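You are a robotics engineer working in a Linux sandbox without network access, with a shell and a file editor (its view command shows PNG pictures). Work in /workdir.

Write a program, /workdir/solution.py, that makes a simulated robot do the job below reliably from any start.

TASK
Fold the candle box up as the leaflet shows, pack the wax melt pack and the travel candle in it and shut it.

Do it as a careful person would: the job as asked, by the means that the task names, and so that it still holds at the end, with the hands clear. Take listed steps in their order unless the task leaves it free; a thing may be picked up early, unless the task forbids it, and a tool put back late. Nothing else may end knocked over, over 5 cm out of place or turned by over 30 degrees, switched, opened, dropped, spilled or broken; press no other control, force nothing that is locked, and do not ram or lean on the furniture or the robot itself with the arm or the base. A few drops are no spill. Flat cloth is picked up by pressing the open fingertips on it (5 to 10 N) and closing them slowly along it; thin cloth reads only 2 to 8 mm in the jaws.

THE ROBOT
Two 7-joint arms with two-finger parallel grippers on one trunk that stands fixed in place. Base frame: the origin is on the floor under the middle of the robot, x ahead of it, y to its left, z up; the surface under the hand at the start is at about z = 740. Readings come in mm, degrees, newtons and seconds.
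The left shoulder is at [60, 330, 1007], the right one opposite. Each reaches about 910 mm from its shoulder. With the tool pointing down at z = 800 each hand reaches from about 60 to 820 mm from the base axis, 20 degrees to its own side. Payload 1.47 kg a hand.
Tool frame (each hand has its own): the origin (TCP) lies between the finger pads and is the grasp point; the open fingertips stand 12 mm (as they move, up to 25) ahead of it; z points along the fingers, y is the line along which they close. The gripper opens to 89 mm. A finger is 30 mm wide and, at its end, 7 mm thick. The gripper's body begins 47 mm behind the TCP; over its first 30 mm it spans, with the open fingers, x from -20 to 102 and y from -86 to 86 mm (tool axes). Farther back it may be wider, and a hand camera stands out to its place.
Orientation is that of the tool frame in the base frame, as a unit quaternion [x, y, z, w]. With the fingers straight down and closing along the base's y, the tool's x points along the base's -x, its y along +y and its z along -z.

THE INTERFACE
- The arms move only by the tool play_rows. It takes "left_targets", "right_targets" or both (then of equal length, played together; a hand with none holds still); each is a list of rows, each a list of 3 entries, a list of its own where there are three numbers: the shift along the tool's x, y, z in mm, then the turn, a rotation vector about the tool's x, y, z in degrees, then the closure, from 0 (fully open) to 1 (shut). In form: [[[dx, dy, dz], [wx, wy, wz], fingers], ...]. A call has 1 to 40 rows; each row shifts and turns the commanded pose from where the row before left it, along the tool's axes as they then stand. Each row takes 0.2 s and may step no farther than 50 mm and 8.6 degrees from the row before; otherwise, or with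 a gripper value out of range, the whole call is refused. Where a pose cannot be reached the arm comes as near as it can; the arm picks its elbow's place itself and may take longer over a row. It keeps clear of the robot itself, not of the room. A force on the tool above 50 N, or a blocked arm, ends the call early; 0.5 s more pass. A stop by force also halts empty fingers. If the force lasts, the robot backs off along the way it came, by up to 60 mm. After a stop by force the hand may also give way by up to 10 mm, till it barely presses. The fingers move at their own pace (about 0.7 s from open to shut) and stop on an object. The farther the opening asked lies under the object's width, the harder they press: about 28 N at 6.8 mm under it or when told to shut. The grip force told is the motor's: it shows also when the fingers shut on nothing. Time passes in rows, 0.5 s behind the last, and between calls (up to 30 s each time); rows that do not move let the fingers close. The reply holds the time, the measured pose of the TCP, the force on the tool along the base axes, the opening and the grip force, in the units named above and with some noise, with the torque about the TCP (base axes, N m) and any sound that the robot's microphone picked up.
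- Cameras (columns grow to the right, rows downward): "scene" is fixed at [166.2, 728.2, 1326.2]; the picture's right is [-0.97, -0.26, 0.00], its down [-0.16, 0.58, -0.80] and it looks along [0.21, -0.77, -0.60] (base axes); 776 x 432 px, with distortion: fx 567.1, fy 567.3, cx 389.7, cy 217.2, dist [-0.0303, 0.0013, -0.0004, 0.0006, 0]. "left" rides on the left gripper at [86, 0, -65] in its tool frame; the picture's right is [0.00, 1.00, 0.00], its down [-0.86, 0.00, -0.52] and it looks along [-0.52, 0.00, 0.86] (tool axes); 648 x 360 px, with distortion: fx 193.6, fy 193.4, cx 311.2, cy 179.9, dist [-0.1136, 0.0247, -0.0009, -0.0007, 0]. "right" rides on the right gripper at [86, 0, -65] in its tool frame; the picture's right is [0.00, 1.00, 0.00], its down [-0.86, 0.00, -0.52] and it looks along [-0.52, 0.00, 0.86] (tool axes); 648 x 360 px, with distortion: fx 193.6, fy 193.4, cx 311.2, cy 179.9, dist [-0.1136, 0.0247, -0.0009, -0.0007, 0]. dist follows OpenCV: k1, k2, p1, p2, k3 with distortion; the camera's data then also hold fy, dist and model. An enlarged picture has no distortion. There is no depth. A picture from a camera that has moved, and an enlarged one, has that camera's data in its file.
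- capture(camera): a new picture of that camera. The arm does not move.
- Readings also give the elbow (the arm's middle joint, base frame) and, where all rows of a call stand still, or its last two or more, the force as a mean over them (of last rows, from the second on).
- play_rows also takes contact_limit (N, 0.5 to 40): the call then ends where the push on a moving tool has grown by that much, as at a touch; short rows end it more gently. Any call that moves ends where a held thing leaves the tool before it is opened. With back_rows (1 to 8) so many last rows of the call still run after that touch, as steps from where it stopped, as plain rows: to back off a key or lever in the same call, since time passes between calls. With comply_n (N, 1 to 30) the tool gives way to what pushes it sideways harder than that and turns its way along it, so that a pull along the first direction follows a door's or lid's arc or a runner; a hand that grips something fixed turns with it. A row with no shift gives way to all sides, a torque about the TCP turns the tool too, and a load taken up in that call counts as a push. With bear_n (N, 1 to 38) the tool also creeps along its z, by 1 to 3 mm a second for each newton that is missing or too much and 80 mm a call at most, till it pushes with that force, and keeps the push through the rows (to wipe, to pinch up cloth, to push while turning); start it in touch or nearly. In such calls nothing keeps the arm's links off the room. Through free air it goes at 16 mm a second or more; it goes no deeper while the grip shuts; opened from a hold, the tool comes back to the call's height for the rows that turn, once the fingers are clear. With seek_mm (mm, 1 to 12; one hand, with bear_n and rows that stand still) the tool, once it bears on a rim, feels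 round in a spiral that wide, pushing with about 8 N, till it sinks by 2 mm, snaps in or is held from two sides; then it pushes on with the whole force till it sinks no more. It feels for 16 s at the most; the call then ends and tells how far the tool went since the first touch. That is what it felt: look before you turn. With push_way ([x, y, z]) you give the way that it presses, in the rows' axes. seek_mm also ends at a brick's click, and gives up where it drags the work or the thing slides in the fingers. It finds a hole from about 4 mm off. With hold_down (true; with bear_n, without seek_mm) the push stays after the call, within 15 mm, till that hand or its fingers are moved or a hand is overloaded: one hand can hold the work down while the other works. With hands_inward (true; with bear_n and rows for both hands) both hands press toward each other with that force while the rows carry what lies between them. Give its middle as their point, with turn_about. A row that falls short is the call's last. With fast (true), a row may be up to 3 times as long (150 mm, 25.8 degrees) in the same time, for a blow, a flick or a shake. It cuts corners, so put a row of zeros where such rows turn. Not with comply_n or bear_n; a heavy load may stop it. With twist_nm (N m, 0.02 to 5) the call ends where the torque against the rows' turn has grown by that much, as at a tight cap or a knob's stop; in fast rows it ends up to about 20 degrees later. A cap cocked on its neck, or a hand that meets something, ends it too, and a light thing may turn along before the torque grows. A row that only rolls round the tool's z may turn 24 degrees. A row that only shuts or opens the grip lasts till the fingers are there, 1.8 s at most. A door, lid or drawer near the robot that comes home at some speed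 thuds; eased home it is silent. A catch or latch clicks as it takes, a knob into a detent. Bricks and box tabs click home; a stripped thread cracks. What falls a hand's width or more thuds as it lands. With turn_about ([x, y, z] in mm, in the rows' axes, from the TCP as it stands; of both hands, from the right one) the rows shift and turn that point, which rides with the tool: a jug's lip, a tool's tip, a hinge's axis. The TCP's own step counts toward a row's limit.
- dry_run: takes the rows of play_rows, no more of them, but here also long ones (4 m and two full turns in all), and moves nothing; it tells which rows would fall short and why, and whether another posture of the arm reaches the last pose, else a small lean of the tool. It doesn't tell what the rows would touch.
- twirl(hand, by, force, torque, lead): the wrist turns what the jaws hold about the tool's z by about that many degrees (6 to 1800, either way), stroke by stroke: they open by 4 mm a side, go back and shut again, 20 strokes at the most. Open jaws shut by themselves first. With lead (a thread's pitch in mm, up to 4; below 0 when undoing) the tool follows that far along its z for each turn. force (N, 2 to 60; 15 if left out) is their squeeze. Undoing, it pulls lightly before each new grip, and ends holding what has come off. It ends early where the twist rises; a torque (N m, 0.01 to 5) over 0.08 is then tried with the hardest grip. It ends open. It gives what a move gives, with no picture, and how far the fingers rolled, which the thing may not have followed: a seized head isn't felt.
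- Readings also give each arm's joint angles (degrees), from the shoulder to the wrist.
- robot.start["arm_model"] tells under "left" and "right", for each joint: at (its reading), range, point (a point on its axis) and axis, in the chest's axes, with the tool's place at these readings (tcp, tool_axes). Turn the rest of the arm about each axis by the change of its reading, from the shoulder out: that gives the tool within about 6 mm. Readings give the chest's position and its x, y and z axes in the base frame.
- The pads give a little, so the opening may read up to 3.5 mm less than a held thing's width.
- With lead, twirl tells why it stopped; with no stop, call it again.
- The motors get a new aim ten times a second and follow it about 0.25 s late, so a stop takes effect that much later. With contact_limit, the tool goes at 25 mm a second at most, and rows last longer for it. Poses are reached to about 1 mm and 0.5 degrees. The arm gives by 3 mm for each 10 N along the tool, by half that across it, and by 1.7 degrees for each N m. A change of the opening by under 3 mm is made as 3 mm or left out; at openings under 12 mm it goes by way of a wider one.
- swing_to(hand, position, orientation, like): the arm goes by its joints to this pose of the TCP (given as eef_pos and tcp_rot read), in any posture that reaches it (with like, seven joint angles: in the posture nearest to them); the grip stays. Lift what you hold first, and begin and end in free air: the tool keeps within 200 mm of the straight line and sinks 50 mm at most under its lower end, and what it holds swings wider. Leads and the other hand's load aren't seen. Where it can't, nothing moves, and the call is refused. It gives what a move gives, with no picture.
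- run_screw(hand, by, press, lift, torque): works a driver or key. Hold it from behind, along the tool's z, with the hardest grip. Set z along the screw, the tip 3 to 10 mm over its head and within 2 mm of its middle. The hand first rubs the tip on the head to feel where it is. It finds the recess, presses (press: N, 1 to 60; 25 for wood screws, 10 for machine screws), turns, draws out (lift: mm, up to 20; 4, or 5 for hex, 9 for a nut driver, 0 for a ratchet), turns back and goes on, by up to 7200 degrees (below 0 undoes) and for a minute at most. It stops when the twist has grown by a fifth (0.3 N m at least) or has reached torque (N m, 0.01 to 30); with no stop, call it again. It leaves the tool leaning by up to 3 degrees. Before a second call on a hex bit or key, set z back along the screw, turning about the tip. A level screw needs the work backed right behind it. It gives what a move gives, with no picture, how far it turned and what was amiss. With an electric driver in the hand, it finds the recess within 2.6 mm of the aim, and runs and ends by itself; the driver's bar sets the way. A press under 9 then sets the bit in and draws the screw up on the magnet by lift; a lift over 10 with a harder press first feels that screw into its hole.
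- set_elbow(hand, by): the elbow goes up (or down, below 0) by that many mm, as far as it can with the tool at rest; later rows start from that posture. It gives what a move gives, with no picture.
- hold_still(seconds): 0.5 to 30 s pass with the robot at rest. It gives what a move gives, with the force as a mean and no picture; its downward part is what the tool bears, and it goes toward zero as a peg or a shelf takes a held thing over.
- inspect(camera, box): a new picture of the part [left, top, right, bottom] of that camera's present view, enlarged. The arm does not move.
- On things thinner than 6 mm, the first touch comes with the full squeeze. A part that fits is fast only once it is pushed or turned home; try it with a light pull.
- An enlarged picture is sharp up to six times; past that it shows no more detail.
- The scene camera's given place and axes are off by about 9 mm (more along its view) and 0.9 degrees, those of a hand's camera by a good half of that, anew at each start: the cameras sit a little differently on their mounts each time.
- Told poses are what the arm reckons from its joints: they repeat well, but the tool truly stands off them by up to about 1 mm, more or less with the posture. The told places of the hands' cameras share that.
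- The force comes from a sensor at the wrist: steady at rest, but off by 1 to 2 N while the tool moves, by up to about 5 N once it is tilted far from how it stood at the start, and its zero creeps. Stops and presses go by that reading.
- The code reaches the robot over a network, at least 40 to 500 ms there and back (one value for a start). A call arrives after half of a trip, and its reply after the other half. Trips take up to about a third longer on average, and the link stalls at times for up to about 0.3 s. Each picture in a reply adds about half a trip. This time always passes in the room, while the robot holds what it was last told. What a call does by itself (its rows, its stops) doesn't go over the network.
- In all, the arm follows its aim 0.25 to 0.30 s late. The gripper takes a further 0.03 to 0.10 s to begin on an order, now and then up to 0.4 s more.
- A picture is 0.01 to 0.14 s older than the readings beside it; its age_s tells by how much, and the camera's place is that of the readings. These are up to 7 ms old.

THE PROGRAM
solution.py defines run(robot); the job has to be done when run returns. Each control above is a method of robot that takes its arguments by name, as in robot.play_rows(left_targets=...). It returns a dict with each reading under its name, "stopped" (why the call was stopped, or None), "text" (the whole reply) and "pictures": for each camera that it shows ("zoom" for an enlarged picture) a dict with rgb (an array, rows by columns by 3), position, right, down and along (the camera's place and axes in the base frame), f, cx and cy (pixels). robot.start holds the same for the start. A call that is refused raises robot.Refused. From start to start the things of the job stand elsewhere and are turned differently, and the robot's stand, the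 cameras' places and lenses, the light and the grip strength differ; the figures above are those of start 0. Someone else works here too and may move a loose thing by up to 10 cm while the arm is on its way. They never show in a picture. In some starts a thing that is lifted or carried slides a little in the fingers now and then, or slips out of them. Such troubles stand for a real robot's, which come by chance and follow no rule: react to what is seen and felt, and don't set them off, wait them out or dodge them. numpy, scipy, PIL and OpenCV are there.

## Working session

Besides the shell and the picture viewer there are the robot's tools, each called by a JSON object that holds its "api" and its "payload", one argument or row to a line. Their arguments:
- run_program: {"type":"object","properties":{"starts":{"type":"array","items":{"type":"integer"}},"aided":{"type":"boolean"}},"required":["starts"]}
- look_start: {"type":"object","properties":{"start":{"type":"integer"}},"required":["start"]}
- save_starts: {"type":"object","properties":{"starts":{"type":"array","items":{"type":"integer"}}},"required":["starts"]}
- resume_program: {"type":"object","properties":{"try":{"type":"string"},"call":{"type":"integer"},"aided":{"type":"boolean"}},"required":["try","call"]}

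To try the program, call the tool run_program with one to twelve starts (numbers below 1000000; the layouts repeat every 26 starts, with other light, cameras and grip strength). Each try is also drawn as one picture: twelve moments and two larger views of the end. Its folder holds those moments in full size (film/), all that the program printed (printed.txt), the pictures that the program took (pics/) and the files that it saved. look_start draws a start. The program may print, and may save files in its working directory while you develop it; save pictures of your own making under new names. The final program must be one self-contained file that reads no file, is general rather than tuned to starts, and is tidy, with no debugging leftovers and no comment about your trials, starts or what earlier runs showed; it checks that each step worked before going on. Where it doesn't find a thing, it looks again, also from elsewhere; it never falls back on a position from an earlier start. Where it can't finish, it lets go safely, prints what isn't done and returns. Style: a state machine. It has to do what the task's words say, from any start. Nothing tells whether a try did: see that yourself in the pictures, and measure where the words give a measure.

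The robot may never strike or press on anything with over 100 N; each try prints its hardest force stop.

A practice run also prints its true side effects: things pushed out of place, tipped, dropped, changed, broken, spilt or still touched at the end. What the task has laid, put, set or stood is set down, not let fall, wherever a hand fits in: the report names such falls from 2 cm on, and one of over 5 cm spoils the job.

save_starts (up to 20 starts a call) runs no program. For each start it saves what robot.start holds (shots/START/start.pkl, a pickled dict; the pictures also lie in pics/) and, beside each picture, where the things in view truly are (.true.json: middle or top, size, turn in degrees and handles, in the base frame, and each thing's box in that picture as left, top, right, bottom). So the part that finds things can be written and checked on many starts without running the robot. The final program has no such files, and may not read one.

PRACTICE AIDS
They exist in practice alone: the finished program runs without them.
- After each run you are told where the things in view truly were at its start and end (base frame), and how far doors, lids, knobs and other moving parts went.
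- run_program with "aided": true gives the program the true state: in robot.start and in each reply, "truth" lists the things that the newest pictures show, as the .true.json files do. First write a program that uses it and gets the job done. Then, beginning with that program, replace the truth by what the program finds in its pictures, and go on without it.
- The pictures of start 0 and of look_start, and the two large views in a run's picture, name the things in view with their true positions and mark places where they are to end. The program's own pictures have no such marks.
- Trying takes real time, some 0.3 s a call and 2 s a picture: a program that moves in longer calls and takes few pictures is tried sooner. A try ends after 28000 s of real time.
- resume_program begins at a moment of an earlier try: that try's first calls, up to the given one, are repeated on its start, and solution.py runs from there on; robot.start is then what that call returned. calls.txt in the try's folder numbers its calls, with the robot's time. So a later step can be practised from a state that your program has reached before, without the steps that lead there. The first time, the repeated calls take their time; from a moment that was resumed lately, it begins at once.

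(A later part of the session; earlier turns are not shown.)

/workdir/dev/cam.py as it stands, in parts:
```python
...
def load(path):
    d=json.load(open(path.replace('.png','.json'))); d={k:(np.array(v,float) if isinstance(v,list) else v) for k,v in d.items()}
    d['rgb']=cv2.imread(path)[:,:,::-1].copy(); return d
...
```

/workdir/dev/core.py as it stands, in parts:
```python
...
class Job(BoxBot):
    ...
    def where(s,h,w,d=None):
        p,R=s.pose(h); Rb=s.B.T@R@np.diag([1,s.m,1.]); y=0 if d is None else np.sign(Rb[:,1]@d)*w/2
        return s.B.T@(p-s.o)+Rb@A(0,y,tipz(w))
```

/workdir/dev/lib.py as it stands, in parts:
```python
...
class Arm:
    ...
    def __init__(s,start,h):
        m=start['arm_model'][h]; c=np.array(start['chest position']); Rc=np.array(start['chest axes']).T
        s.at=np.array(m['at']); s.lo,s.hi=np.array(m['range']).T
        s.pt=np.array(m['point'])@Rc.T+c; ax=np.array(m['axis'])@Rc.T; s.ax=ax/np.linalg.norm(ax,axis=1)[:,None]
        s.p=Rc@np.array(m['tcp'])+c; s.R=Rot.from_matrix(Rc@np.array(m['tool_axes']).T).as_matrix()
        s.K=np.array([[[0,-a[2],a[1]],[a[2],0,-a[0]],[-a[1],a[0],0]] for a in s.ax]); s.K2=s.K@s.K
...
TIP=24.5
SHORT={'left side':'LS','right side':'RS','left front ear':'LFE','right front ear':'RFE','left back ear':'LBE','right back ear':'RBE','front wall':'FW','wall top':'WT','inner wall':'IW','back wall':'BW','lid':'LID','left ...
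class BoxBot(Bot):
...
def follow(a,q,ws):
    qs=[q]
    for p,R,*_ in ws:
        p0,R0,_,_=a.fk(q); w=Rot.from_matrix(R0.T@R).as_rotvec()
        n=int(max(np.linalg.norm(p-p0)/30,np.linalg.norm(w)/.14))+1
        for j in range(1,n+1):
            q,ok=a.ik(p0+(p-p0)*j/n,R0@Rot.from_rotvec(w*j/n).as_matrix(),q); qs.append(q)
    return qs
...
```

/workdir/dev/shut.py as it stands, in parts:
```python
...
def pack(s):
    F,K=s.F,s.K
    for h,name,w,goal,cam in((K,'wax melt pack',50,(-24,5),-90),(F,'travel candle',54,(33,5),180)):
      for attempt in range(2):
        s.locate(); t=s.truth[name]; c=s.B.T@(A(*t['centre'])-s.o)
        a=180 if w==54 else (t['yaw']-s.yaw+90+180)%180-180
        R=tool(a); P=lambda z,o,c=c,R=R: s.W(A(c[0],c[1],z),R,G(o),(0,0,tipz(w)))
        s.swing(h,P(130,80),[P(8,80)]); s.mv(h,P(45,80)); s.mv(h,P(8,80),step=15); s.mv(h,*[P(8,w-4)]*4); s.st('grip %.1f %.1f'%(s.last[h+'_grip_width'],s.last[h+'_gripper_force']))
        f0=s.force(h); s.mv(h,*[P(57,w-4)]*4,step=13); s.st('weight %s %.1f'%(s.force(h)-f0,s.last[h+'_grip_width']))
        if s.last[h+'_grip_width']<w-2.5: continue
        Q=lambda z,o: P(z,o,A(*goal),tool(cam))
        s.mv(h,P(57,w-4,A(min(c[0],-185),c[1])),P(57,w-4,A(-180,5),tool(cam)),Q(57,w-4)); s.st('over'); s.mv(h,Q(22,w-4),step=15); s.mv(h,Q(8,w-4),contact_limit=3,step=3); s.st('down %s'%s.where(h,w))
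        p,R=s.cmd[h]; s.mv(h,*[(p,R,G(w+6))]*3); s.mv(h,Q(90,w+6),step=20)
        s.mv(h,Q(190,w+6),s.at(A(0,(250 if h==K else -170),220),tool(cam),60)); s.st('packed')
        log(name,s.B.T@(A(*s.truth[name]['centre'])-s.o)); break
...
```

```bash
mkdir -p /workdir/src && cd /workdir/src && cat > p1_base.py <<'E'
"""Folds the candle box, packs the wax melt pack and the travel candle in it and shuts it.

The job is a state machine (class Job). Every state looks first, acts, and checks what it did.
Motions are written in the box frame: origin in the middle of the box floor on the table,
+Y toward the lid, +X toward the side that is nearer to the robot, z up. The "front" hand works
at the front wall, the "rear" hand at the lid. Lengths are in mm, angles in degrees, forces in N.
"""
import re
from collections import Counter, namedtuple
from itertools import product

import cv2
import numpy as np
from scipy.spatial.transform import Rotation

TABLE = 740.0
X, Y, UP = np.eye(3)


class Failed(Exception):
    """A step did not work."""


# ---------------------------------------------------------------------------- geometry

def vec(*values):
    return np.array(values, float)


def sind(angle):
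    return np.sin(np.radians(angle))


def cosd(angle):
    return np.cos(np.radians(angle))


def turn(axis, angle):
    """The rotation about a unit axis."""
    return cv2.Rodrigues(np.radians(angle) * np.asarray(axis, float))[0]


def rotation_between(start, end):
    """The rotation vector that takes one frame to another, in the first one's axes."""
    return Rotation.from_matrix(start.T @ end).as_rotvec(degrees=True)


def frame(z, x):
    z = z / np.linalg.norm(z)
    x = x - z * (x @ z)
    x = x / np.linalg.norm(x)
    return np.column_stack([x, np.cross(z, x), z])


def cuboid(low, high):
    return np.array(list(product(*zip(low, high))), float)


# ---------------------------------------------------------------------------- arms and grippers

OPEN = 88.8
PAD_HALF_WIDTH = 15.0
PAD_THICKNESS = 6.5
GRIPPER_SOLIDS = [cuboid((-24, -56, z - 28), (36, 56, z)) for z in range(-44, -200, -28)] + [
    cuboid((30, -22, -104), (114, 22, -60)), cuboid((-58, -22, -124), (-24, 22, -76))]

Way = namedtuple("Way", "position axes closure")


def tool(camera, lean=0.0, toward=0.0):
    """Fingers down, the camera at one azimuth, the wrist leant toward another."""
    upright = frame(-UP, vec(cosd(camera), sind(camera), 0))
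    return turn((-sind(toward), cosd(toward), 0), lean) @ upright


def tip_depth(width):
    """How far the fingertips stand ahead of the TCP at this opening."""
    return np.sqrt(55.0 ** 2 - (width / 2 - 8.9) ** 2) - 29.8


def closure(width):
    return float(np.clip(1 - width / OPEN, 0, 1))


def divide(start, end, count):
    """So many even steps from one waypoint to the next."""
    spin = np.radians(rotation_between(start.axes, end.axes))
    return [Way(start.position + share * (end.position - start.position),
                start.axes @ cv2.Rodrigues(share * spin)[0], end.closure)
            for share in np.arange(1, count + 1) / count]


def steps_needed(start, end, step):
    shift = np.linalg.norm(end.position - start.position)
    spin = rotation_between(start.axes, end.axes)
    most = 23.0 if shift < 0.01 and np.linalg.norm(spin[:2]) < 0.01 else 8.0
    return int(np.ceil(max(shift / step, np.linalg.norm(spin) / most, 0.5) - 1e-6))


class Chain:
    """An arm's kinematics, for choosing postures that later rows can follow."""

    def __init__(self, start, name):
        model = start["arm_model"][name]
        chest, axes = np.array(start["chest position"]), np.array(start["chest axes"]).T
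        self.outward = 1 if name == "left" else -1
        self.home = np.array(model["at"])
        self.low, self.high = np.array(model["range"]).T
        self.points = np.array(model["point"]) @ axes.T + chest
        self.axes = np.array(model["axis"]) @ axes.T
        self.axes /= np.linalg.norm(self.axes, axis=1, keepdims=True)
        self.tcp = axes @ model["tcp"] + chest
        self.tool = Rotation.from_matrix(axes @ np.array(model["tool_axes"]).T).as_matrix()
        self.elbow_room = np.inf

    def forward(self, joints):
        """The tool's position and axes, and each joint's point and axis."""
        spin, shift = np.eye(3), np.zeros(3)
        points, axes = np.empty((7, 3)), np.empty((7, 3))
        for i, angle in enumerate(joints - self.home):
            points[i], axes[i] = spin @ self.points[i] + shift, spin @ self.axes[i]
            spin = spin @ turn(self.axes[i], angle)
            shift = points[i] - spin @ self.points[i]
        return spin @ self.tcp + shift, spin @ self.tool, points, axes

    def solve(self, way, joints):
        """The joints at a waypoint, found by the least motion from these; None if out of reach."""
        for _ in range(30):
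            position, axes, points, joint_axes = self.forward(joints)
            spin = axes @ np.radians(rotation_between(axes, way.axes))
            error = np.r_[(way.position - position) / 300, spin]
            size = np.linalg.norm(error)
            if size < 1e-3:
                return joints
            jacobian = np.vstack([np.cross(joint_axes, position - points).T / 300, joint_axes.T])
            damped = jacobian @ jacobian.T + 1e-4 * np.eye(6)
            change = jacobian.T @ np.linalg.solve(damped, error * min(1, 0.3 / size))
            joints = joints + np.degrees(change)
        return None

    def strain(self, joints):
        """Grows near joint limits, with a straight wrist and with an elbow low or far out."""
        _, _, points, axes = self.forward(joints)
        margin = np.minimum(joints - self.low, self.high - joints)
        forearm = self.outward * points[3, 1] + 85 * abs(axes[3, 1]) + 55
        return ((np.maximum(0, 30 - margin) ** 2).sum() / 100 + 1000 * (margin.min() < 3)
                + max(0, 25 - abs(joints[5])) ** 2 / 100
                + max(0, 1270 - points[3, 2]) ** 2 / 3000
                + max(0, forearm - self.elbow_room) ** 2 / 50)

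    def path_strain(self, joints, ways):
        """The worst strain on following the waypoints by rows from this posture."""
        worst = 0.0
        for way in ways:
            here = Way(*self.forward(joints)[:2], 0)
            for row in divide(here, way, steps_needed(here, way, 50.0) // 2 + 1):
                joints = self.solve(row, joints)
                if joints is None:
                    return np.inf
                worst = max(worst, self.strain(joints))
        return worst

    def postures(self, way):
        offset = way.position - self.points[0]
        bearing = -self.outward * np.degrees(np.arctan2(offset[1], offset[0]))
        found = []
        for swivel, wrist, roll in product((-60, -30, 0, 30, 60), (-60, 0, 60), (-120, 0, 120)):
            joints = self.solve(way, vec(bearing + swivel, 10, -swivel, 110, wrist, 60, roll))
            if joints is None:
                continue
            joints = (joints + 180) % 360 - 180
            if (np.all((joints > self.low) & (joints < self.high))
                    and all(np.abs(joints - other).max() > 8 for other in found)):
                found.append(joints)
        return found


class Hand:
    """One hand: its readings, and the waypoint that it was last told to take."""

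    def __init__(self, name, readings):
        self.name, self.readings = name, readings
        self.chain = Chain(readings, name)
        self.aim = Way(self.position, self.axes, closure(self.width))

    def read(self, key):
        return np.array(self.readings[f"{self.name}_{key}"], float)

    position = property(lambda self: self.read("eef_pos"))
    axes = property(lambda self: Rotation.from_quat(self.read("tcp_rot")).as_matrix())
    force = property(lambda self: self.read("contact_force"))
    width = property(lambda self: float(self.read("grip_width")))
    joints = property(lambda self: self.read("joint angles"))

    def aim_where_it_is(self):
        self.aim = Way(self.position, self.axes, self.aim.closure)

    def shifted(self, shift=(0, 0, 0), width=None):
        """The present aim, shifted along the base axes."""
        return Way(self.aim.position + shift, self.aim.axes,
                   self.aim.closure if width is None else closure(width))

    def solids(self):
        """Convex hulls of the gripper's body and the forearm, which may hide things."""
        position, axes = self.position, self.axes
        links = [*self.chain.forward(self.joints)[2][3:6], position - 230 * axes[:, 2]]
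        block = cuboid((-48,) * 3, (48,) * 3)
        return ([position + solid @ axes.T for solid in GRIPPER_SOLIDS]
                + [point + block for a, b in zip(links, links[1:]) for point in np.linspace(a, b, 5)])


class Body:
    """Moves both hands through waypoints given in the base frame."""

    def __init__(self, robot):
        self.robot = robot
        self.readings = dict(robot.start)
        self.left, self.right = self.hands = [Hand(n, self.readings) for n in ("left", "right")]

    def call(self, control, **arguments):
        try:
            reply = getattr(self.robot, control)(**arguments)
        except self.robot.Refused as refusal:
            raise Failed(f"{control} was refused: {refusal}") from None
        self.readings.update(reply)
        return reply

    def wait(self, seconds):
        self.call("hold_still", seconds=seconds)

    def move(self, hand, *ways, **options):
        return self.play({hand: ways}, **options)

    def play(self, paths, step=35.0, **options):
        """Plays equally long lists of waypoints together; returns the last reply."""
        hands, legs = list(paths), list(zip(*paths.values()))
        for _ in range(12):
            rows, last = [], [hand.aim for hand in hands]
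            for leg in legs:
                count = max(steps_needed(a, b, step) for a, b in zip(last, leg))
                rows += zip(*(divide(a, b, count) for a, b in zip(last, leg)))
                last = leg
            reply = self.play_rows(hands, rows[:40], options)
            stop, done = reply["stopped"], 40
            if stop and "left the tool" in stop:
                row = re.search(r"row (\d+)", stop)
                done = int(row.group(1)) - 1 if row else 0
            elif stop and "as was asked" in stop:
                return reply
            elif stop:
                raise Failed(stop)
            legs = rows[done:]
            if not legs:
                return reply
        raise Failed("the move was interrupted again and again")

    def play_rows(self, hands, rows, options):
        targets = {}
        for hand, ways in zip(hands, zip(*rows)):
            targets[hand.name + "_targets"] = [
                [(a.axes.T @ (b.position - a.position)).tolist(),
                 rotation_between(a.axes, b.axes).tolist(), b.closure]
                for a, b in zip((hand.aim, *ways), ways)]
        reply = self.call("play_rows", **targets, **options)
        misses = re.findall(r"short by ([\d.]+) mm and ([\d.]+) degrees", reply["text"])
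        for hand, way in zip(hands, rows[-1]):
            hand.aim = way
            if reply["stopped"] or misses:
                hand.aim_where_it_is()
            elif "bear_n" in options:
                hand.aim = way._replace(position=hand.position)
        if any(float(mm) > 4 or float(degrees) > 4 for mm, degrees in misses):
            raise Failed("a pose was out of reach")
        return reply

    def bear(self, hand, force, direction, seconds=2.0, stay=False):
        """Pushes along a direction of the base frame; with stay, till the hand is next moved."""
        way = hand.aim.axes.T @ direction / np.linalg.norm(direction)
        keep = {"hold_down": True} if stay else {}
        return self.move(hand, *[hand.aim] * round(seconds / 0.2), bear_n=force,
                         push_way=way.tolist(), **keep)

    def rise(self, height, *hands):
        """Lifts hands straight up into free air, where aim and pose agree again."""
        self.play({hand: [hand.shifted(UP * max(0, TABLE + height - hand.aim.position[2]))] * 2
                   for hand in hands})
        for hand in hands:
            if (np.linalg.norm(hand.position - hand.aim.position) > 1.5
                    or np.linalg.norm(rotation_between(hand.axes, hand.aim.axes)) > 1):
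                hand.aim_where_it_is()

    def approach(self, plans):
        """Takes each hand to the first waypoint of its plan, in a posture fit for the others."""
        by_rows = {}
        for hand, ways in plans.items():
            chain, joints = hand.chain, hand.joints
            staying = chain.path_strain(joints, ways)
            choices = [] if staying < 6 else [
                (chain.path_strain(posture, ways) + np.abs(posture - joints).sum() / 300, list(posture))
                for posture in chain.postures(ways[0])]
            strain, posture = min(choices, default=(np.inf, None))
            if strain + 2 < staying:
                self.call("swing_to", hand=hand.name, position=ways[0].position.tolist(), like=posture,
                          orientation=Rotation.from_matrix(ways[0].axes).as_quat().tolist())
                hand.aim = ways[0]._replace(closure=hand.aim.closure)
                if np.linalg.norm(hand.position - hand.aim.position) > 5:
                    hand.aim_where_it_is()
                    raise Failed("the arm did not reach its posture")
            by_rows[hand] = ways[:1]
        self.play(by_rows, step=45.0)
E
cat > p2_vision.py <<'E'


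# ---------------------------------------------------------------------------- the things' shapes

HALF = 1.3                      # half the card's thickness; hinges lie this high
FLOOR_X, FLOOR_Y = 69.0, 64.0   # hinge lines round the floor
EAR_Y = 60.7
SIDE, WALL, WALL_TOP = 39.5, 39.0, 7.0
LID_X, LID = 64.4, 118.0
FRONT_MIDDLE = -60.5            # middle of the doubled front wall

Panel = namedtuple("Panel", "name parent hinge outward outline")


def symmetric(*half):
    return [*half, *((-x, y) for x, y in reversed(half))]


def box_panels():
    """The flat blank's convex panels, parents first; each folds upward about its hinge."""
    panels = [
        Panel("floor", None, None, None, symmetric((69, -64), (69, 64))),
        Panel("front", "floor", (0, -64), -Y, symmetric((70.5, -103), (70.5, -64))),
        Panel("top", "front", (0, -103), -Y, symmetric((66, -110), (66, -103))),
        Panel("inner", "top", (0, -110), -Y, symmetric((63, -148), (66, -110))),
        Panel("back", "floor", (0, 64), Y, symmetric((70.5, 64), (70.5, 103))),
        Panel("lid", "back", (0, 103), Y, symmetric((64.4, 103), (64.4, 221))),
        Panel("flap", "lid", (0, 221), Y, symmetric((58.5, 221), (58.5, 236), (47.5, 251)))]
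    wing = [(0, 6), (5, 8), (12, 12), (19, 20), (26, 30), (31, 40), (31, 98), (0, 109)]
    for side, s in (("near", 1), ("far", -1)):
        def flipped(*points):
            return [(s * x, y) for x, y in points]
        panels += [
            Panel(side, "floor", (s * 69, 0), s * X,
                  flipped((69, -60.7), (108.5, -60.7), (108.5, 60.7), (69, 60.7))),
            Panel(side + " front ear", side, (0, -60.7), -Y,
                  flipped((71.5, -60.7), (71.5, -111), (96.5, -111), (106.5, -92), (106.5, -60.7))),
            Panel(side + " back ear", side, (0, 60.7), Y,
                  flipped((71.5, 60.7), (71.5, 107), (106.5, 107), (106.5, 60.7))),
            Panel(side + " wing", "lid", (s * 64.4, 0), s * X,
                  flipped(*((64.4 + depth, 103 + along) for depth, along in wing))),
            Panel(side + " tab", "inner", None, None,
                  flipped((19.5, -148), (19.5, -151.3), (56, -151.3), (56, -148)))]
    return panels


def prism(outline, height):
    return np.array([(x, y, z) for z in (0, height) for x, y in outline], float)


PANELS = box_panels()
SLABS = [prism(panel.outline, 2 * HALF) for panel in PANELS]
HINGES = [panel.name for panel in PANELS if panel.hinge is not None]


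def box_axes(box):
    """The box frame's axes; they are left-handed when the lid lies to the robot's left."""
    return turn(UP, box["yaw"]) * (box["mirror"], 1, 1)


def box_solids(box):
    """The panels' corners in the base frame.

    box holds x, y, yaw, mirror, each hinge's angle, and how far the floor has risen about the
    near side's hinge.
    """
    axes, lifted, pivot = box_axes(box), turn(Y, box["rise"]), vec(FLOOR_X, 0, HALF)
    origin = vec(box["x"], box["y"], TABLE) + axes @ (pivot - lifted @ pivot)
    placed, solids = {None: (axes @ lifted, origin)}, []
    for panel, slab in zip(PANELS, SLABS):
        spin, shift = placed[panel.parent]
        if panel.hinge is not None:
            angle = box[panel.name] + box["rise"] * (panel.name == "near")
            hinge = vec(*panel.hinge, HALF)
            fold = turn((panel.outward[1], -panel.outward[0], 0), angle)
            spin, shift = spin @ fold, shift + spin @ (hinge - fold @ hinge)
        placed[panel.name] = spin, shift
        solids.append(slab @ spin.T + shift)
    return solids


Item = namedtuple("Item", "name colour shape width slot camera")
WAX = Item("wax melt pack", "wax", prism(symmetric((25, -46), (25, 46)), 24), 50, (-24, 5), -90)
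CANDLE = Item("travel candle", "red", prism([(27 * cosd(a), 27 * sind(a)) for a in range(0, 360, 20)], 28),
              54, (33, 5), 180)


# ---------------------------------------------------------------------------- seeing

CANVAS = (820, 440)
CELL = 4.0
PLAN = np.stack(np.meshgrid(np.arange(100, 820, CELL), np.arange(-560, 640, CELL), [TABLE],
                            indexing="ij"), -1)[:, :, 0]


class Camera:
    """A hand camera: its lens, the table's colour in it and how it truly sits on its mount."""

    def __init__(self, picture):
        self.focal, self.centre = picture["f"], (vec(*CANVAS) - 1) / 2
        lens = np.array([[picture["f"], 0, picture["cx"]],
                         [0, picture.get("fy", picture["f"]), picture["cy"]], [0, 0, 1]])
        ideal = np.array([[self.focal, 0, self.centre[0]], [0, self.focal, self.centre[1]], [0, 0, 1]])
        self.maps = cv2.initUndistortRectifyMap(lens, np.array(picture.get("dist", np.zeros(5))), None,
                                                ideal, CANVAS, cv2.CV_32FC1)
        self.error = np.zeros(6)
        self.white = None


class View:
    """A picture without distortion, its colours told apart relative to the table's."""

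    def __init__(self, camera, picture, solids):
        self.camera = camera
        self.position = np.array(picture["position"], float)
        self.axes = np.array([picture[key] for key in ("right", "down", "along")], float)
        raw = np.asarray(picture["rgb"], np.float32)
        rgb = cv2.remap(cv2.GaussianBlur(raw, (0, 0), 0.7), *camera.maps, cv2.INTER_LINEAR)
        inside = cv2.remap(np.ones(raw.shape[:2], np.float32), *camera.maps, cv2.INTER_LINEAR) > 0.99
        in_front = [solid for solid in solids if self.local(solid)[:, 2].min() > 10]
        self.seen = inside & (self.draw(in_front) == 0)
        if camera.white is None:
            table = self.sample(rgb * self.seen[..., None], PLAN[55:115, 75:225]).reshape(-1, 3)
            pale = table.min(axis=1)
            camera.white = np.median(table[pale >= np.percentile(pale[pale > 0], 60)], axis=0) + 2
        self.rgb = (rgb + 2) / camera.white
        red, self.light, blue = np.log(self.rgb).transpose(2, 0, 1)
        ruddy, warm = red - self.light, self.light - blue
        tint = ruddy + warm
        self.card = self.seen & (tint > 0.17) & (warm < 0.5) & (ruddy < 0.32) & (self.light > -1.9)
        self.bare = self.seen & (tint <= 0.17) & (self.light > -0.8)
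        self.colours = {"wax": (cv2.GaussianBlur(ruddy, (0, 0), 1.0) < -0.038) & (self.light > -0.7),
                        "red": (ruddy > 0.29) & (self.light > -2.0)}
        self.cloth = (warm > 0.5) | (ruddy < -0.13)

    def local(self, points):
        local = (points - self.position) @ self.axes.T
        error = self.camera.error
        return local @ cv2.Rodrigues(np.radians(error[3:]))[0].T + error[:3]

    def project(self, points):
        local = self.local(points)
        return local[..., :2] / np.maximum(local[..., 2:], 10) * self.camera.focal + self.camera.centre

    def sample(self, image, points):
        return self.lookup(image, self.project(points))

    @staticmethod
    def lookup(image, pixels):
        return cv2.remap(image.astype(np.float32, copy=False), pixels.astype(np.float32), None,
                         cv2.INTER_LINEAR)

    def draw(self, solids):
        """The mask that convex solids cover."""
        mask = np.zeros(CANVAS[::-1], np.uint8)
        for solid in solids:
            corners = np.round(np.clip(self.project(solid), -4000, 4000) * 8).astype(np.int32)
            cv2.fillConvexPoly(mask, cv2.convexHull(corners), 1, shift=3)
        return mask

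    def outline(self, solids):
        """Points on the solids' common silhouette: two corners, the share between, the normal."""
        rows, first = [], 0
        for solid in solids:
            pixels = self.project(solid)
            if self.local(solid)[:, 2].min() > 15:
                hull = cv2.convexHull(pixels.astype(np.float32), returnPoints=False).ravel()
                for a, b in zip(hull, np.roll(hull, -1)):
                    edge = pixels[b] - pixels[a]
                    length = np.linalg.norm(edge)
                    count = int(min(length / 3, np.linalg.norm(solid[b] - solid[a]) / 3))
                    rows += [(first + a, first + b, (i + 0.5) / count, edge[1] / length, -edge[0] / length)
                             for i in range(count)]
            first += len(solid)
        rows = np.array(rows).reshape(-1, 5)
        if len(rows):
            beyond = self.trace(np.vstack(solids), rows) + 2 * rows[:, 3:]
            rows = rows[self.lookup(self.draw(solids), beyond[None])[0] < 0.2]
        return rows

    def trace(self, corners, rows):
        pixels = self.project(corners)
        a, b = pixels[rows[:, 0].astype(int)], pixels[rows[:, 1].astype(int)]
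        return a + rows[:, 2:3] * (b - a)

    def edges(self, pixels, normals, span):
        """How far along each normal the card ends (nan if it doesn't), and where that can be told."""
        reach = np.arange(-span, span + 0.1, 0.5)
        lines = pixels[:, None] + reach[:, None] * normals[:, None]
        card, bare = self.lookup(self.card, lines), self.lookup(self.bare, lines)
        tint = self.lookup(self.rgb[..., 0] - self.rgb[..., 2], lines)
        drop = cv2.blur(card[:, :-1] * bare[:, 1:] + 0 * tint[:, 1:], (3, 1))
        middle = reach[np.argmax(drop * (1 - 0.01 * np.abs(reach[1:])), axis=1)] + 0.25
        close = pixels[:, None] + (middle[:, None] + np.arange(-3, 3.1, 0.5))[..., None] * normals[:, None]
        tint = self.lookup(self.rgb[..., 0] - self.rgb[..., 2], close)
        inner, outer = tint[:, :2].mean(axis=1), tint[:, -2:].mean(axis=1)
        share = np.clip((tint - outer[:, None]) / np.maximum(inner - outer, 1e-3)[:, None], 0, 1)
        offset = middle - 3.25 + 0.5 * share.sum(axis=1)
        clean = ((drop.max(axis=1) > 0.1) & (inner - outer > 0.04)
                 & (self.lookup(self.bare, close[:, -3:]).min(axis=1) > 0.5))
        telling = (card + bare)[:, np.abs(reach) <= 3].min(axis=1) > 0.5
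        return np.where(clean, offset, np.nan), telling


def climb(score, guess, steps, rounds):
    """Pattern search over the entries named in steps, halving them after each round."""
    best, top = dict(guess), score(guess)
    for scale in 0.5 ** np.arange(rounds):
        for _ in range(6):
            before = top
            for key, sign in product(steps, (1, -1)):
                trial = {**best, key: best[key] + sign * scale * steps[key]}
                value = score(trial)
                if value > top:
                    best, top = trial, value
            if top == before:
                break
    return best, top


def find_blank(views):
    """The flat blank's rough x, y and yaw anywhere on the table, and how well it matches."""
    evidence = sum(view.sample(view.card.astype(int) - view.bare, PLAN) for view in views) / len(views)
    evidence = np.pad(evidence, 70).astype(np.float32)
    best = (-np.inf, 0, 0, 0)
    for yaw in range(0, 360, 4):
        shape = np.zeros((141, 141), np.uint8)
        for slab in SLABS:
            corners = (slab @ turn(UP, yaw).T)[:, 1::-1] / CELL + 70
            cv2.fillConvexPoly(shape, cv2.convexHull(np.round(corners * 8).astype(np.int32)), 1, shift=3)
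        template = 2.0 * shape - cv2.dilate(shape, np.ones((9, 9), np.uint8))
        match = cv2.matchTemplate(evidence, template.astype(np.float32), cv2.TM_CCORR)
        cell = np.unravel_index(match.argmax(), match.shape)
        best = max(best, (match[cell] / np.abs(template).sum(), *PLAN[cell][:2], yaw))
    return best


def match_box(views, box, steps):
    """Coarse fit: lays the box over as much card and as little bare table as it can."""
    evidence = [view.card.astype(np.float32) - view.bare for view in views]

    def score(trial):
        solids = box_solids(trial)
        return sum(cv2.mean(image * view.draw(solids))[0] for view, image in zip(views, evidence))
    return climb(score, box, steps, 4)[0]


Fit = namedtuple("Fit", "box agreement doubt")


def fit_box(views, box, spread, cameras=(), spans=(9, 6, 4, 3, 3)):
    """Fine fit of the box's silhouette to the card's edges.

    spread gives the entries that may change, each with its prior deviation. The mounts of the
    cameras named are fitted along with them. The result tells the share of each view's
    silhouette that lies on an edge, and each entry's remaining deviation.
    """
    keys, prior, box = list(spread), box, dict(box)
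    deviation = np.r_[[spread[key] for key in keys], np.tile([5, 5, 5, 0.6, 0.6, 0.6], len(cameras))]
    for span in spans:
        solids = box_solids(box)
        corners = np.vstack(solids)
        nudged = [np.vstack(box_solids({**box, key: box[key] + 0.1})) for key in keys]
        normal_matrix = np.diag(deviation ** -2.0)
        pull = np.concatenate([[prior[key] - box[key] for key in keys],
                               *(-camera.error for camera in cameras)]) / deviation ** 2
        agreement = []
        for view in views:
            rows = view.outline(solids)
            if len(rows) < 10:
                continue
            pixels, normals = view.trace(corners, rows), rows[:, 3:]
            moved = [view.trace(other, rows) for other in nudged]
            for camera, i in product(cameras, range(6)):
                camera.error[i] += 0.1
                moved.append(view.trace(corners, rows))
                camera.error[i] -= 0.1
            slopes = ((np.array(moved) - pixels) * normals).sum(axis=2).T / 0.1
            offsets, telling = view.edges(pixels, normals, span)
            found = np.isfinite(offsets)
            offsets = np.where(found, offsets, 0)
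            weights = found / (1 + (offsets / (span / 3.5)) ** 2) ** 2 / 1.5 ** 2
            normal_matrix += slopes.T @ (slopes * weights[:, None])
            pull += slopes.T @ (weights * offsets)
            agreement.append(((found & telling & (np.abs(offsets) < 1.5)).sum(), telling.sum()))
        covariance = np.linalg.inv(normal_matrix)
        change = covariance @ pull
        for key, value in zip(keys, change):
            box[key] += value
        for camera, value in zip(cameras, change[len(keys):].reshape(-1, 6)):
            camera.error += value
    return Fit(box, np.array(agreement).reshape(-1, 2), dict(zip(keys, np.sqrt(np.diag(covariance)))))


def item_solid(item, place):
    return item.shape @ turn(UP, place["yaw"]).T + (place["x"], place["y"], place["z"])


def find_item(item, views, region, base=TABLE):
    """The item's x, y and yaw within a region of the plan, or None if it isn't to be seen there."""
    masks = [view.colours[item.colour] & view.seen for view in views]
    height = item.shape[:, 2].max()
    plan = sum(view.sample(mask, PLAN + UP * (base - TABLE + height / 2)) for view, mask in zip(views, masks))
    density = cv2.GaussianBlur(plan, (0, 0), 5) * region
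    evidence = []
    for view, mask in zip(views, masks):
        filled = np.zeros(mask.shape, np.uint8)
        closed = cv2.morphologyEx(mask.astype(np.uint8), cv2.MORPH_CLOSE, np.ones((5, 5), np.uint8))
        cv2.drawContours(filled, cv2.findContours(closed, cv2.RETR_EXTERNAL, cv2.CHAIN_APPROX_SIMPLE)[0],
                         -1, 1, cv2.FILLED)
        evidence.append((filled > 0, filled > 0 | (view.seen & (view.light > -1.0))))

    def overlap(place):
        both = either = 0
        for view, (coloured, known) in zip(views, evidence):
            solid = item_solid(item, place)
            inner = view.draw([solid]) > 0
            outer = view.draw([solid.mean(axis=0) + 1.5 * (solid - solid.mean(axis=0))]) > 0
            both += np.count_nonzero(inner & coloured)
            either += np.count_nonzero(inner & known | outer & coloured)
        return both / (either + 100)

    best, top = None, 0.55
    for _ in range(3):
        cell = np.unravel_index(density.argmax(), density.shape)
        if density[cell] < 0.05:
            break
        cv2.circle(density, (int(cell[1]), int(cell[0])), 15, 0, cv2.FILLED)
        seeds = [dict(zip("xy", PLAN[cell]), z=base, yaw=yaw) for yaw in range(0, 180, 20)]
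        steps = {"x": 12, "y": 12, "yaw": 12} if item is WAX else {"x": 12, "y": 12}
        place, value = climb(overlap, max(seeds, key=overlap), steps, 5)
        if value > top:
            best, top = place, value
    return best


def work_area(views, box):
    """The x of the table's front edge, and the y of the cloths on both sides of the blank."""
    middle = np.abs(PLAN[0, :, 1] - box["y"]) < 250
    steps = 0
    for view in views:
        light, seen = view.sample(view.light, PLAN), view.sample(view.seen, PLAN) > 0.99
        steps = steps + (np.clip(light[2:] - light[:-2], -0.3, 0.3) * (seen[2:] & seen[:-2]))[:, middle]
    ahead = PLAN[1:-1, 0, 0]
    edge = ahead[np.argmax(steps.sum(axis=1) * (ahead < box["x"]))]
    band = PLAN[(PLAN[:, 0, 0] > edge + 20) & (PLAN[:, 0, 0] < edge + 220)]
    votes = sum(view.sample(view.cloth & view.seen, band) for view in views)
    voters = sum(view.sample(view.seen & (view.light > -1.3), band) for view in views)
    taken = band[0, (votes > 0.6 * voters + 0.1).sum(axis=0) >= 4, 1]
    right = max(taken[taken < box["y"] - 100], default=box["y"] - 320)
    left = min(taken[taken > box["y"] + 100], default=box["y"] + 320)
    return edge, right, left
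E
cat > /tmp/t1.py <<'E'
import pickle,json,glob,time
exec(open('/workdir/src/p1_base.py').read()+open('/workdir/src/p2_vision.py').read())
np.set_printoptions(precision=1,suppress=True,linewidth=200)
tp=pickle.load(open('/workdir/dev/trueposes.pkl','rb'))
for s in range(26):
    d=pickle.load(open(f'/workdir/shots/{s}/start.pkl','rb')); T={}
    for f in glob.glob(f'/workdir/shots/{s}/pics/*.true.json'):
        j=json.load(open(f))
        for t in (j if isinstance(j,list) else j.get('things',j.get('truth',[]))): T[t['name']]=t
    t0=time.time()
    hands=[Hand(n,d) for n in('left','right')]; sol=sum((h.solids() for h in hands),[])
    cams=[Camera(d['pictures'][n]) for n in('left','right')]
    V=[View(c,d['pictures'][n],sol) for c,n in zip(cams,('left','right'))]
    q,x,y,yaw=find_blank(V); t1=time.time()
    box=dict.fromkeys(HINGES+['rise'],0.); box.update(x=x,y=y,yaw=yaw,mirror=1)
    f=fit_box(V,box,dict(x=15,y=15,yaw=5),cams,(12,9,6,4,3,3)); t2=time.time()
    c,ty=tp[s]; b=f.box; e,r,l=work_area(V,b); ry=T['yellow t-shirt']['centre'][1]-350 if 'yellow t-shirt' in T else 0
    reg=(PLAN[...,0]>e)&(PLAN[...,0]<e+400); out=[]
    for it in(WAX,CANDLE):
        p=find_item(it,V,reg); t=T[it.name]
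        out.append(p and vec(p['x']-t['centre'][0],p['y']-t['centre'][1],((p['yaw']-t['yaw']+90)%180-90)*(it is WAX)))
    print(s,'%.2f'%q,vec(b['x']-c[0],b['y']-c[1],(b['yaw']-ty+180)%360-180),(f.agreement[:,0]/f.agreement[:,1]*100).astype(int),e,r-ry,l-ry,*out,'%.1f %.1f %.1f'%(t1-t0,t2-t1,time.time()-t2))
E
python /tmp/t1.py
```

```text
0 0.76 [-1.3  0.1  0.1] [92 86] 200.0 -208.0 336.0 [-1.5  1.   1. ] [-3. -2.  0.] 0.2 0.1 0.1
1 0.87 [ 5.9 -1.5 -0.2] [91 87] 252.0 -298.0 250.0 [ 5.8 -3.  -0.8] [110.8 407.2  -0. ] 0.2 0.1 0.1
2 0.84 [-2.5  0.2  0.2] [86 89] 244.0 -298.0 250.0 [ 0.8 -1.8 -2. ] [-5.  0.  0.] 0.2 0.1 0.2
3 0.87 [-0.3 -1.5  0.1] [86 84] 300.0 -304.0 248.0 [0.  0.  0.5] [3. 0. 0.] 0.2 0.1 0.1
4 0.85 [ 4.2  0.1 -0.1] [93 90] 300.0 -298.0 254.0 [ 3. -3.  0.] [-110.   435.2    0. ] 0.2 0.1 0.2
5 0.92 [ 1.1  1.4 -0. ] [92 93] 252.0 -292.0 260.0 [ 0.8  2.5 -1.2] [  9. 373.   0.] 0.2 0.1 0.2
6 0.88 [-3.1  0.5  0. ] [84 78] 296.0 -296.0 252.0 [-2.8  1.   0. ] [-80. 386.  -0.] 0.1 0.1 0.2
7 0.56 [-0.9 -1.7 -0.4] [91 87] 284.0 -290.0 246.0 [-3.5 -3.  -1.5] [ 2. -5. -0.] 0.1 0.1 0.2
8 0.87 [ 2.2 -4.1 -0.1] [90 90] 304.0 -304.0 244.0 [ 2.  -4.8  0. ] [ -5.2 376.2   0. ] 0.2 0.1 0.1
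9 0.68 [-2.   0.3 -0.1] [74 77] 244.0 -308.0 236.0 [-3.   0.8  0.5] [-3. -4.  0.] 0.2 0.1 0.2
10 0.82 [-0.5 -1.9  0.2] [89 88] 348.0 -302.0 250.0 [0.2 0.  0. ] None 0.2 0.1 0.2
11 0.88 [ 7.6 -0.5  0.1] [91 90] 260.0 -260.0 288.0 [ 7.5 -0.5  0.2] [ 1. -7. -0.] 0.2 0.1 0.2
12 0.85 [ 1.9 -2.6  0.2] [90 89] 204.0 -302.0 246.0 [ 1.8 -2.   2. ] [ 52.8 424.8  -0. ] 0.2 0.1 0.2
13 0.84 [1.5 0.7 0.2] [90 83] 372.0 -302.0 266.0 [1.  1.5 0. ] [138.  436.5   0. ] 0.2 0.1 0.2
14 0.90 [-1.9  5.3  0.2] [93 90] 300.0 -294.0 258.0 [-1.   6.5  0.5] [ 0. 12. -0.] 0.2 0.1 0.1
15 0.88 [ 5.8 -5.1 -0.9] [87 83] 304.0 -306.0 250.0 [ 1. -7. -1.] [ 3. -6.  0.] 0.2 0.1 0.1
16 0.90 [ 4.9 -3.4 -0.1] [93 91] 352.0 -300.0 252.0 [ 8.  -3.5  0. ] [ 1. -8. -0.] 0.2 0.1 0.1
17 0.90 [-1.7  0.6 -0. ] [91 92] 344.0 -208.0 340.0 [-1.   2.5  0.5] [-7.  0. -0.] 0.2 0.1 0.2
18 0.71 [-3.8 -5.   0.5] [95 91] 368.0 -294.0 246.0 [-3.  -3.   0.8] None 0.2 0.1 0.2
19 0.64 [-2.  -3.   0.7] [88 85] 312.0 -288.0 248.0 [ 0.2 -0.5  1.5] [ 31.8 401.    0. ] 0.2 0.1 0.2
20 0.88 [ 5.7  5.6 -0.2] [87 91] 304.0 -256.0 292.0 [ 6.5  4.  -0.8] [3. 5. 0.] 0.2 0.1 0.2
21 0.88 [ 6.2  0.1 -0. ] [82 87] 308.0 -298.0 254.0 [ 6. -1. -1.] [ 6.  6. -0.] 0.2 0.1 0.1
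22 0.86 [ 4.6 -4.  -0.4] [94 94] 304.0 -212.0 332.0 [ 3. -5. -5.] [ -9.  -11.5  -0. ] 0.2 0.1 0.1
23 0.63 [-2.1  1.3 -0.2] [88 87] 348.0 -286.0 250.0 [-4.5  1.2 -1.5] None 0.2 0.1 0.1
24 0.82 [ 4.  -0.9 -0.1] [90 88] 356.0 -302.0 254.0 [ 4.5 -1.   0.2] [ 4. -2.  0.] 0.2 0.1 0.2
25 0.80 [ 0.9 -3.1  0.3] [93 90] 252.0 -306.0 250.0 [ 1. -4.  2.] [-22.8 428.5  -0. ] 0.2 0.1 0.2
```

```bash
cat > /tmp/t2.py <<'E'
import pickle,json,glob,time
exec(open('/workdir/src/p1_base.py').read()+open('/workdir/src/p2_vision.py').read())
rows=[]
for s in (1,4,10,18,23,8,14,22):
    d=pickle.load(open(f'/workdir/shots/{s}/start.pkl','rb')); T={}
    for f in glob.glob(f'/workdir/shots/{s}/pics/*.true.json'):
        j=json.load(open(f))
        for t in (j if isinstance(j,list) else j.get('things',j.get('truth',[]))): T[t['name']]=t
    hands=[Hand(n,d) for n in('left','right')]; sol=sum((h.solids() for h in hands),[])
    cams=[Camera(d['pictures'][n]) for n in('left','right')]
    V=[View(c,d['pictures'][n],sol) for c,n in zip(cams,('left','right'))]
    col=[]
    for v in V:
      for it in (CANDLE,WAX):
        u=v.project(vec(*T[it.name]['centre'])).astype(int); sl=np.s_[u[1]-28:u[1]+28,u[0]-28:u[0]+28]
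        a=np.clip(v.rgb[sl]*190,0,255).astype(np.uint8); m=np.dstack([v.colours['red'][sl],v.colours['wax'][sl],v.card[sl]]).astype(np.uint8)*255
        col.append(np.hstack([a,m]))
    rows.append(np.hstack(col))
im=np.vstack(rows); cv2.imwrite('/tmp/a.png',cv2.resize(im,None,fx=2.5,fy=2.5,interpolation=cv2.INTER_NEAREST)[:,:,::-1])
E
python /tmp/t2.py
```

```text
(no output)
```

View /tmp/a.png

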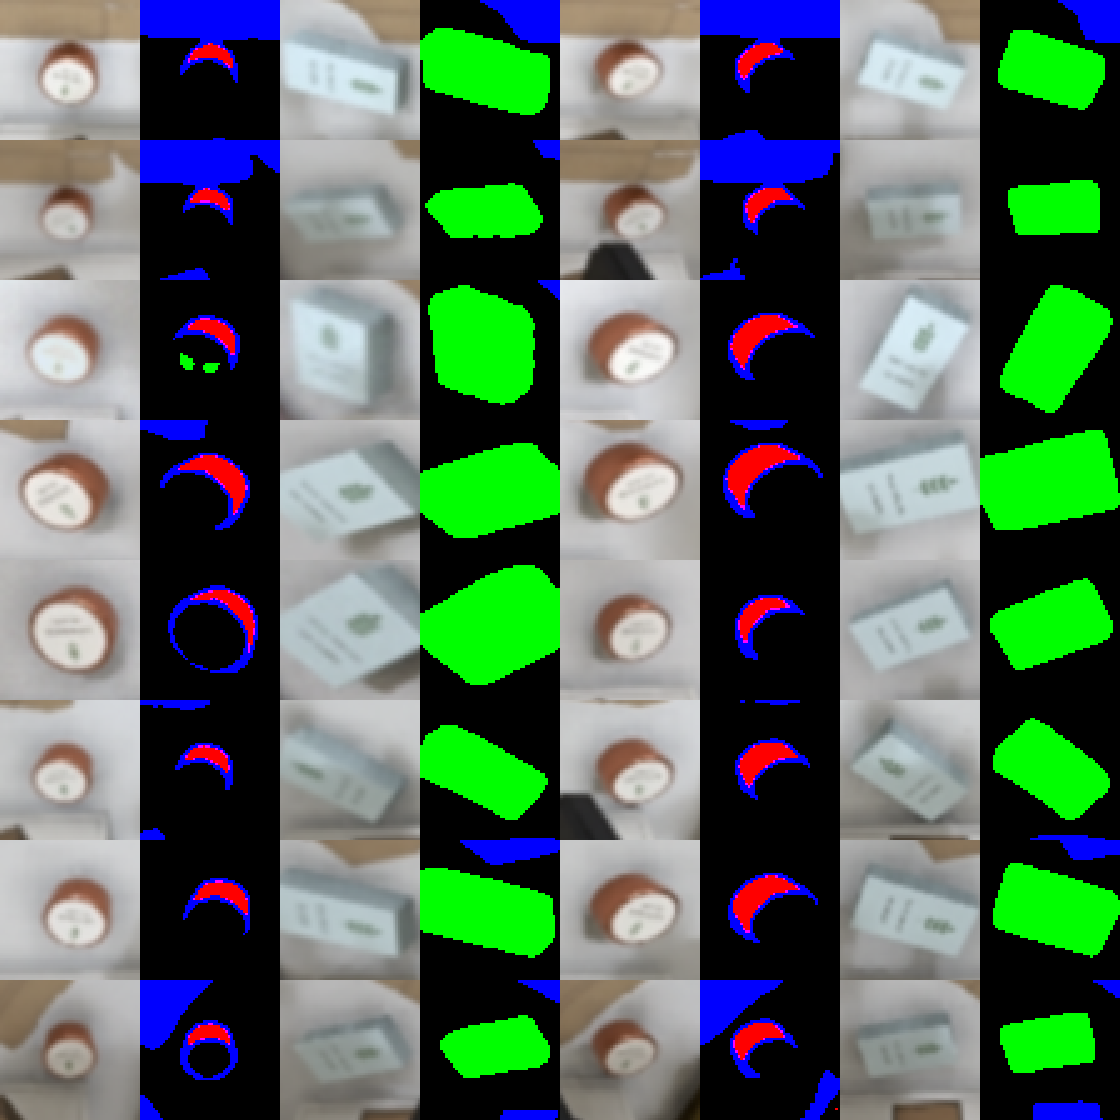

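```bash
cd /workdir/src && python - <<'E'
s=open('p2_vision.py').read()
a=s.index('Item = namedtuple'); b=s.index('# ---------------------------------------------------------------------------- seeing')
s=s[:a]+'''def circle(radius):
    return [(radius * cosd(angle), radius * sind(angle)) for angle in range(0, 360, 20)]


# label: the part of the top that is not of the item's colour; slot: its place in the box;
# camera: where the gripper's camera points as it is set down there.
Item = namedtuple("Item", "name colour shape label width slot camera")
WAX = Item("wax melt pack", "green", prism(symmetric((25, -46), (25, 46)), 24), None, 50, (-24, 5), -90)
CANDLE = Item("travel candle", "red", prism(circle(27), 28), prism(circle(25.5), 28)[18:], 54, (33, 5), 180)


'''+s[b:]
s=s.replace('''{"wax": (cv2.GaussianBlur(ruddy, (0, 0), 1.0) < -0.038) & (self.light > -0.7),
                        "red": (ruddy > 0.29) & (self.light > -2.0)}''','''{"green": (cv2.GaussianBlur(ruddy, (0, 0), 1.0) < -0.038) & (self.light > -0.9),
                        "red": (ruddy > 0.26) & (ruddy > 0.8 * warm) & (self.light > -1.8)}''')
a=s.index('def item_solid'); b=s.index('def work_area')
s=s[:a]+'''def placed(shape, place):
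    return shape @ turn(UP, place["yaw"]).T + (place["x"], place["y"], place["z"])


def find_item(item, views, region, base=TABLE):
    """The item's x, y and yaw within a region of the plan, or None if it isn't to be seen there."""
    masks = [view.colours[item.colour] & view.seen for view in views]
    known = [mask | (view.seen & (view.light > -1.1)) for view, mask in zip(views, masks)]
    halfway = PLAN + UP * (base - TABLE + item.shape[:, 2].mean())
    plan = sum(view.sample(mask, halfway) for view, mask in zip(views, masks))
    density = cv2.GaussianBlur(plan, (0, 0), 5) * region

    def overlap(place):
        both = either = 0
        solid = placed(item.shape, place)
        for view, coloured, telling in zip(views, masks, known):
            inner = view.draw([solid]) > 0
            outer = view.draw([1.8 * solid - 0.8 * solid.mean(axis=0)]) > 0
            if item.label is not None:
                inner &= view.draw([placed(item.label, place)]) == 0
            both += np.count_nonzero(inner & coloured)
            either += np.count_nonzero((inner & telling) | (outer & coloured))
        return both / (either + 30)

    steps = {"x": 12, "y": 12, "yaw": 12} if item.label is None else {"x": 12, "y": 12}
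    best, top = None, 0.45
    for _ in range(4):
        cell = np.unravel_index(density.argmax(), density.shape)
        if density[cell] < 0.03:
            break
        cv2.circle(density, (int(cell[1]), int(cell[0])), 15, 0, cv2.FILLED)
        seeds = [dict(zip("xy", PLAN[cell]), z=base, yaw=yaw) for yaw in range(0, 180, 20)]
        place, value = climb(overlap, max(seeds, key=overlap), steps, 5)
        if value > top:
            best, top = place, value
    return best


'''+s[b:]
s=s.replace('''        light, seen = view.sample(view.light, PLAN), view.sample(view.seen, PLAN) > 0.99
''','''        light = view.sample(view.light, PLAN)
        seen = cv2.erode(view.sample(view.seen & ~view.card, PLAN), np.ones((5, 5))) > 0.99
''')
open('p2_vision.py','w').write(s)
E
sed -i 's/reg=(PLAN\[...,0\]>e)&(PLAN\[...,0\]<e+400)/reg=(PLAN[...,0]>e)\&(PLAN[...,0]<e+390)\&(PLAN[...,1]>r-50)\&(PLAN[...,1]<l+80)/' /tmp/t1.py; python /tmp/t1.py
```

```text
0 0.76 [-1.3  0.1  0.1] [92 86] 200.0 -208.0 336.0 [-1.5  1.  -1.8] [3.  2.5 0. ] 0.2 0.1 0.2
1 0.87 [ 5.9 -1.5 -0.2] [91 87] 252.0 -298.0 250.0 [ 5.8 -3.  -0.8] [12.8  0.  -0. ] 0.2 0.1 0.1
2 0.84 [-2.5  0.2  0.2] [86 89] 244.0 -298.0 250.0 [ 1.5 -1.2 -0.5] [3.2 0.  0. ] 0.2 0.1 0.2
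3 0.87 [-0.3 -1.5  0.1] [86 84] 296.0 -304.0 248.0 [0.  0.  1.2] [3.  1.5 0. ] 0.1 0.1 0.2
4 0.85 [ 4.2  0.1 -0.1] [93 90] 300.0 -298.0 254.0 [ 3.8 -1.5  3. ] [10.  1.  0.] 0.1 0.0 0.2
5 0.92 [ 1.1  1.4 -0. ] [92 93] 248.0 -292.0 260.0 [ 1.5  1.8 -0.5] [5.5 4.  0. ] 0.1 0.1 0.2
6 0.88 [-3.1  0.5  0. ] [84 78] 296.0 -296.0 252.0 [-2.  -0.5  0. ] [ 2.5  1.2 -0. ] 0.1 0.1 0.2
7 0.56 [-0.9 -1.7 -0.4] [91 87] 104.0 -334.0 270.0 [-3. -3.  1.] [ 3.5 -5.  -0. ] 0.1 0.1 0.2
8 0.87 [ 2.2 -4.1 -0.1] [90 90] 300.0 -304.0 244.0 [ 2.  -4.   1.5] [ 9.  -2.2  0. ] 0.1 0.1 0.2
9 0.68 [-2.   0.3 -0.1] [74 77] 248.0 -308.0 236.0 [-3.   1.5  0.5] [2.8 3.5 0. ] 0.1 0.1 0.2
10 0.82 [-0.5 -1.9  0.2] [89 88] 348.0 -302.0 250.0 [ 1.  -0.8 -1.5] [ 4.  2. -0.] 0.1 0.1 0.2
11 0.88 [ 7.6 -0.5  0.1] [91 90] 260.0 -260.0 288.0 [ 8.2 -0.5 -0.5] [10.8  5.  -0. ] 0.1 0.1 0.1
12 0.85 [ 1.9 -2.6  0.2] [90 89] 332.0 -302.0 258.0 [ 1.8 -2.   2. ] [ 6.8 -0.8 -0. ] 0.1 0.1 0.1
13 0.84 [1.5 0.7 0.2] [90 83] 384.0 -302.0 266.0 [3.2 0.8 0. ] [3.  3.2 0. ] 0.1 0.1 0.2
14 0.90 [-1.9  5.3  0.2] [93 90] 376.0 -294.0 258.0 [-1.   6.5  0.5] [ 2.5  9.  -0. ] 0.1 0.1 0.2
15 0.88 [ 5.8 -5.1 -0.9] [87 83] 304.0 -306.0 250.0 [ 2.5 -7.   2. ] [11.5 -5.8  0. ] 0.1 0.1 0.2
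16 0.90 [ 4.9 -3.4 -0.1] [93 91] 352.0 -300.0 252.0 [ 7.2 -3.5  0. ] [11.8  1.2 -0. ] 0.2 0.1 0.2
17 0.90 [-1.7  0.6 -0. ] [91 92] 344.0 -208.0 340.0 [-2.5  1.  -1. ] [ 3.  4. -0.] 0.2 0.1 0.2
18 0.71 [-3.8 -5.   0.5] [95 91] 380.0 -294.0 266.0 [-2.2 -3.   1.5] [-0.8 -3.8  0. ] 0.2 0.1 0.2
19 0.64 [-2.  -3.   0.7] [88 85] 312.0 -288.0 248.0 [-0.5  0.2  2.2] [0.5 0.  0. ] 0.1 0.1 0.2
20 0.88 [ 5.7  5.6 -0.2] [87 91] 304.0 -256.0 292.0 [ 7.2  4.  -3. ] [12.   7.5  0. ] 0.1 0.1 0.1
21 0.88 [ 6.2  0.1 -0. ] [82 87] 304.0 -298.0 254.0 [7.5 0.5 1.2] [11.5  3.  -0. ] 0.2 0.1 0.2
22 0.86 [ 4.6 -4.  -0.4] [94 94] 304.0 -212.0 332.0 [ 3.8 -5.   4. ] [10.5 -0.2 -0. ] 0.1 0.1 0.2
23 0.63 [-2.1  1.3 -0.2] [88 87] 348.0 -286.0 250.0 [-3.8  1.2 -2.2] [2.2 1.  0. ] 0.2 0.1 0.2
24 0.82 [ 4.  -0.9 -0.1] [90 88] 348.0 -302.0 254.0 [ 4.5 -1.   0.5] [9.8 1.8 0. ] 0.2 0.1 0.2
25 0.80 [ 0.9 -3.1  0.3] [93 90] 372.0 -306.0 254.0 [ 3.2 -4.  -1. ] [ 4.  -1.5 -0. ] 0.2 0.1 0.2
```

```bash
cat > /tmp/t2.py <<'E'
import pickle,json,glob,time
exec(open('/workdir/src/p1_base.py').read()+open('/workdir/src/p2_vision.py').read())
rows=[]
for s in (7,10,12,13,14,18,23,25):
    d=pickle.load(open(f'/workdir/shots/{s}/start.pkl','rb')); T={}
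    hands=[Hand(n,d) for n in('left','right')]; sol=sum((h.solids() for h in hands),[])
    cams=[Camera(d['pictures'][n]) for n in('left','right')]
    V=[View(c,d['pictures'][n],sol) for c,n in zip(cams,('left','right'))]
    rows.append(np.hstack([np.clip(v.sample(v.rgb*v.seen[...,None],PLAN[:130])*190,0,255).astype(np.uint8)[::-1,::-1] for v in V]))
im=np.hstack([np.vstack(rows[:4]),np.vstack(rows[4:])]); cv2.imwrite('/tmp/a.png',im[:,:,::-1])
E
python /tmp/t2.py
```

```text
(no output)
```

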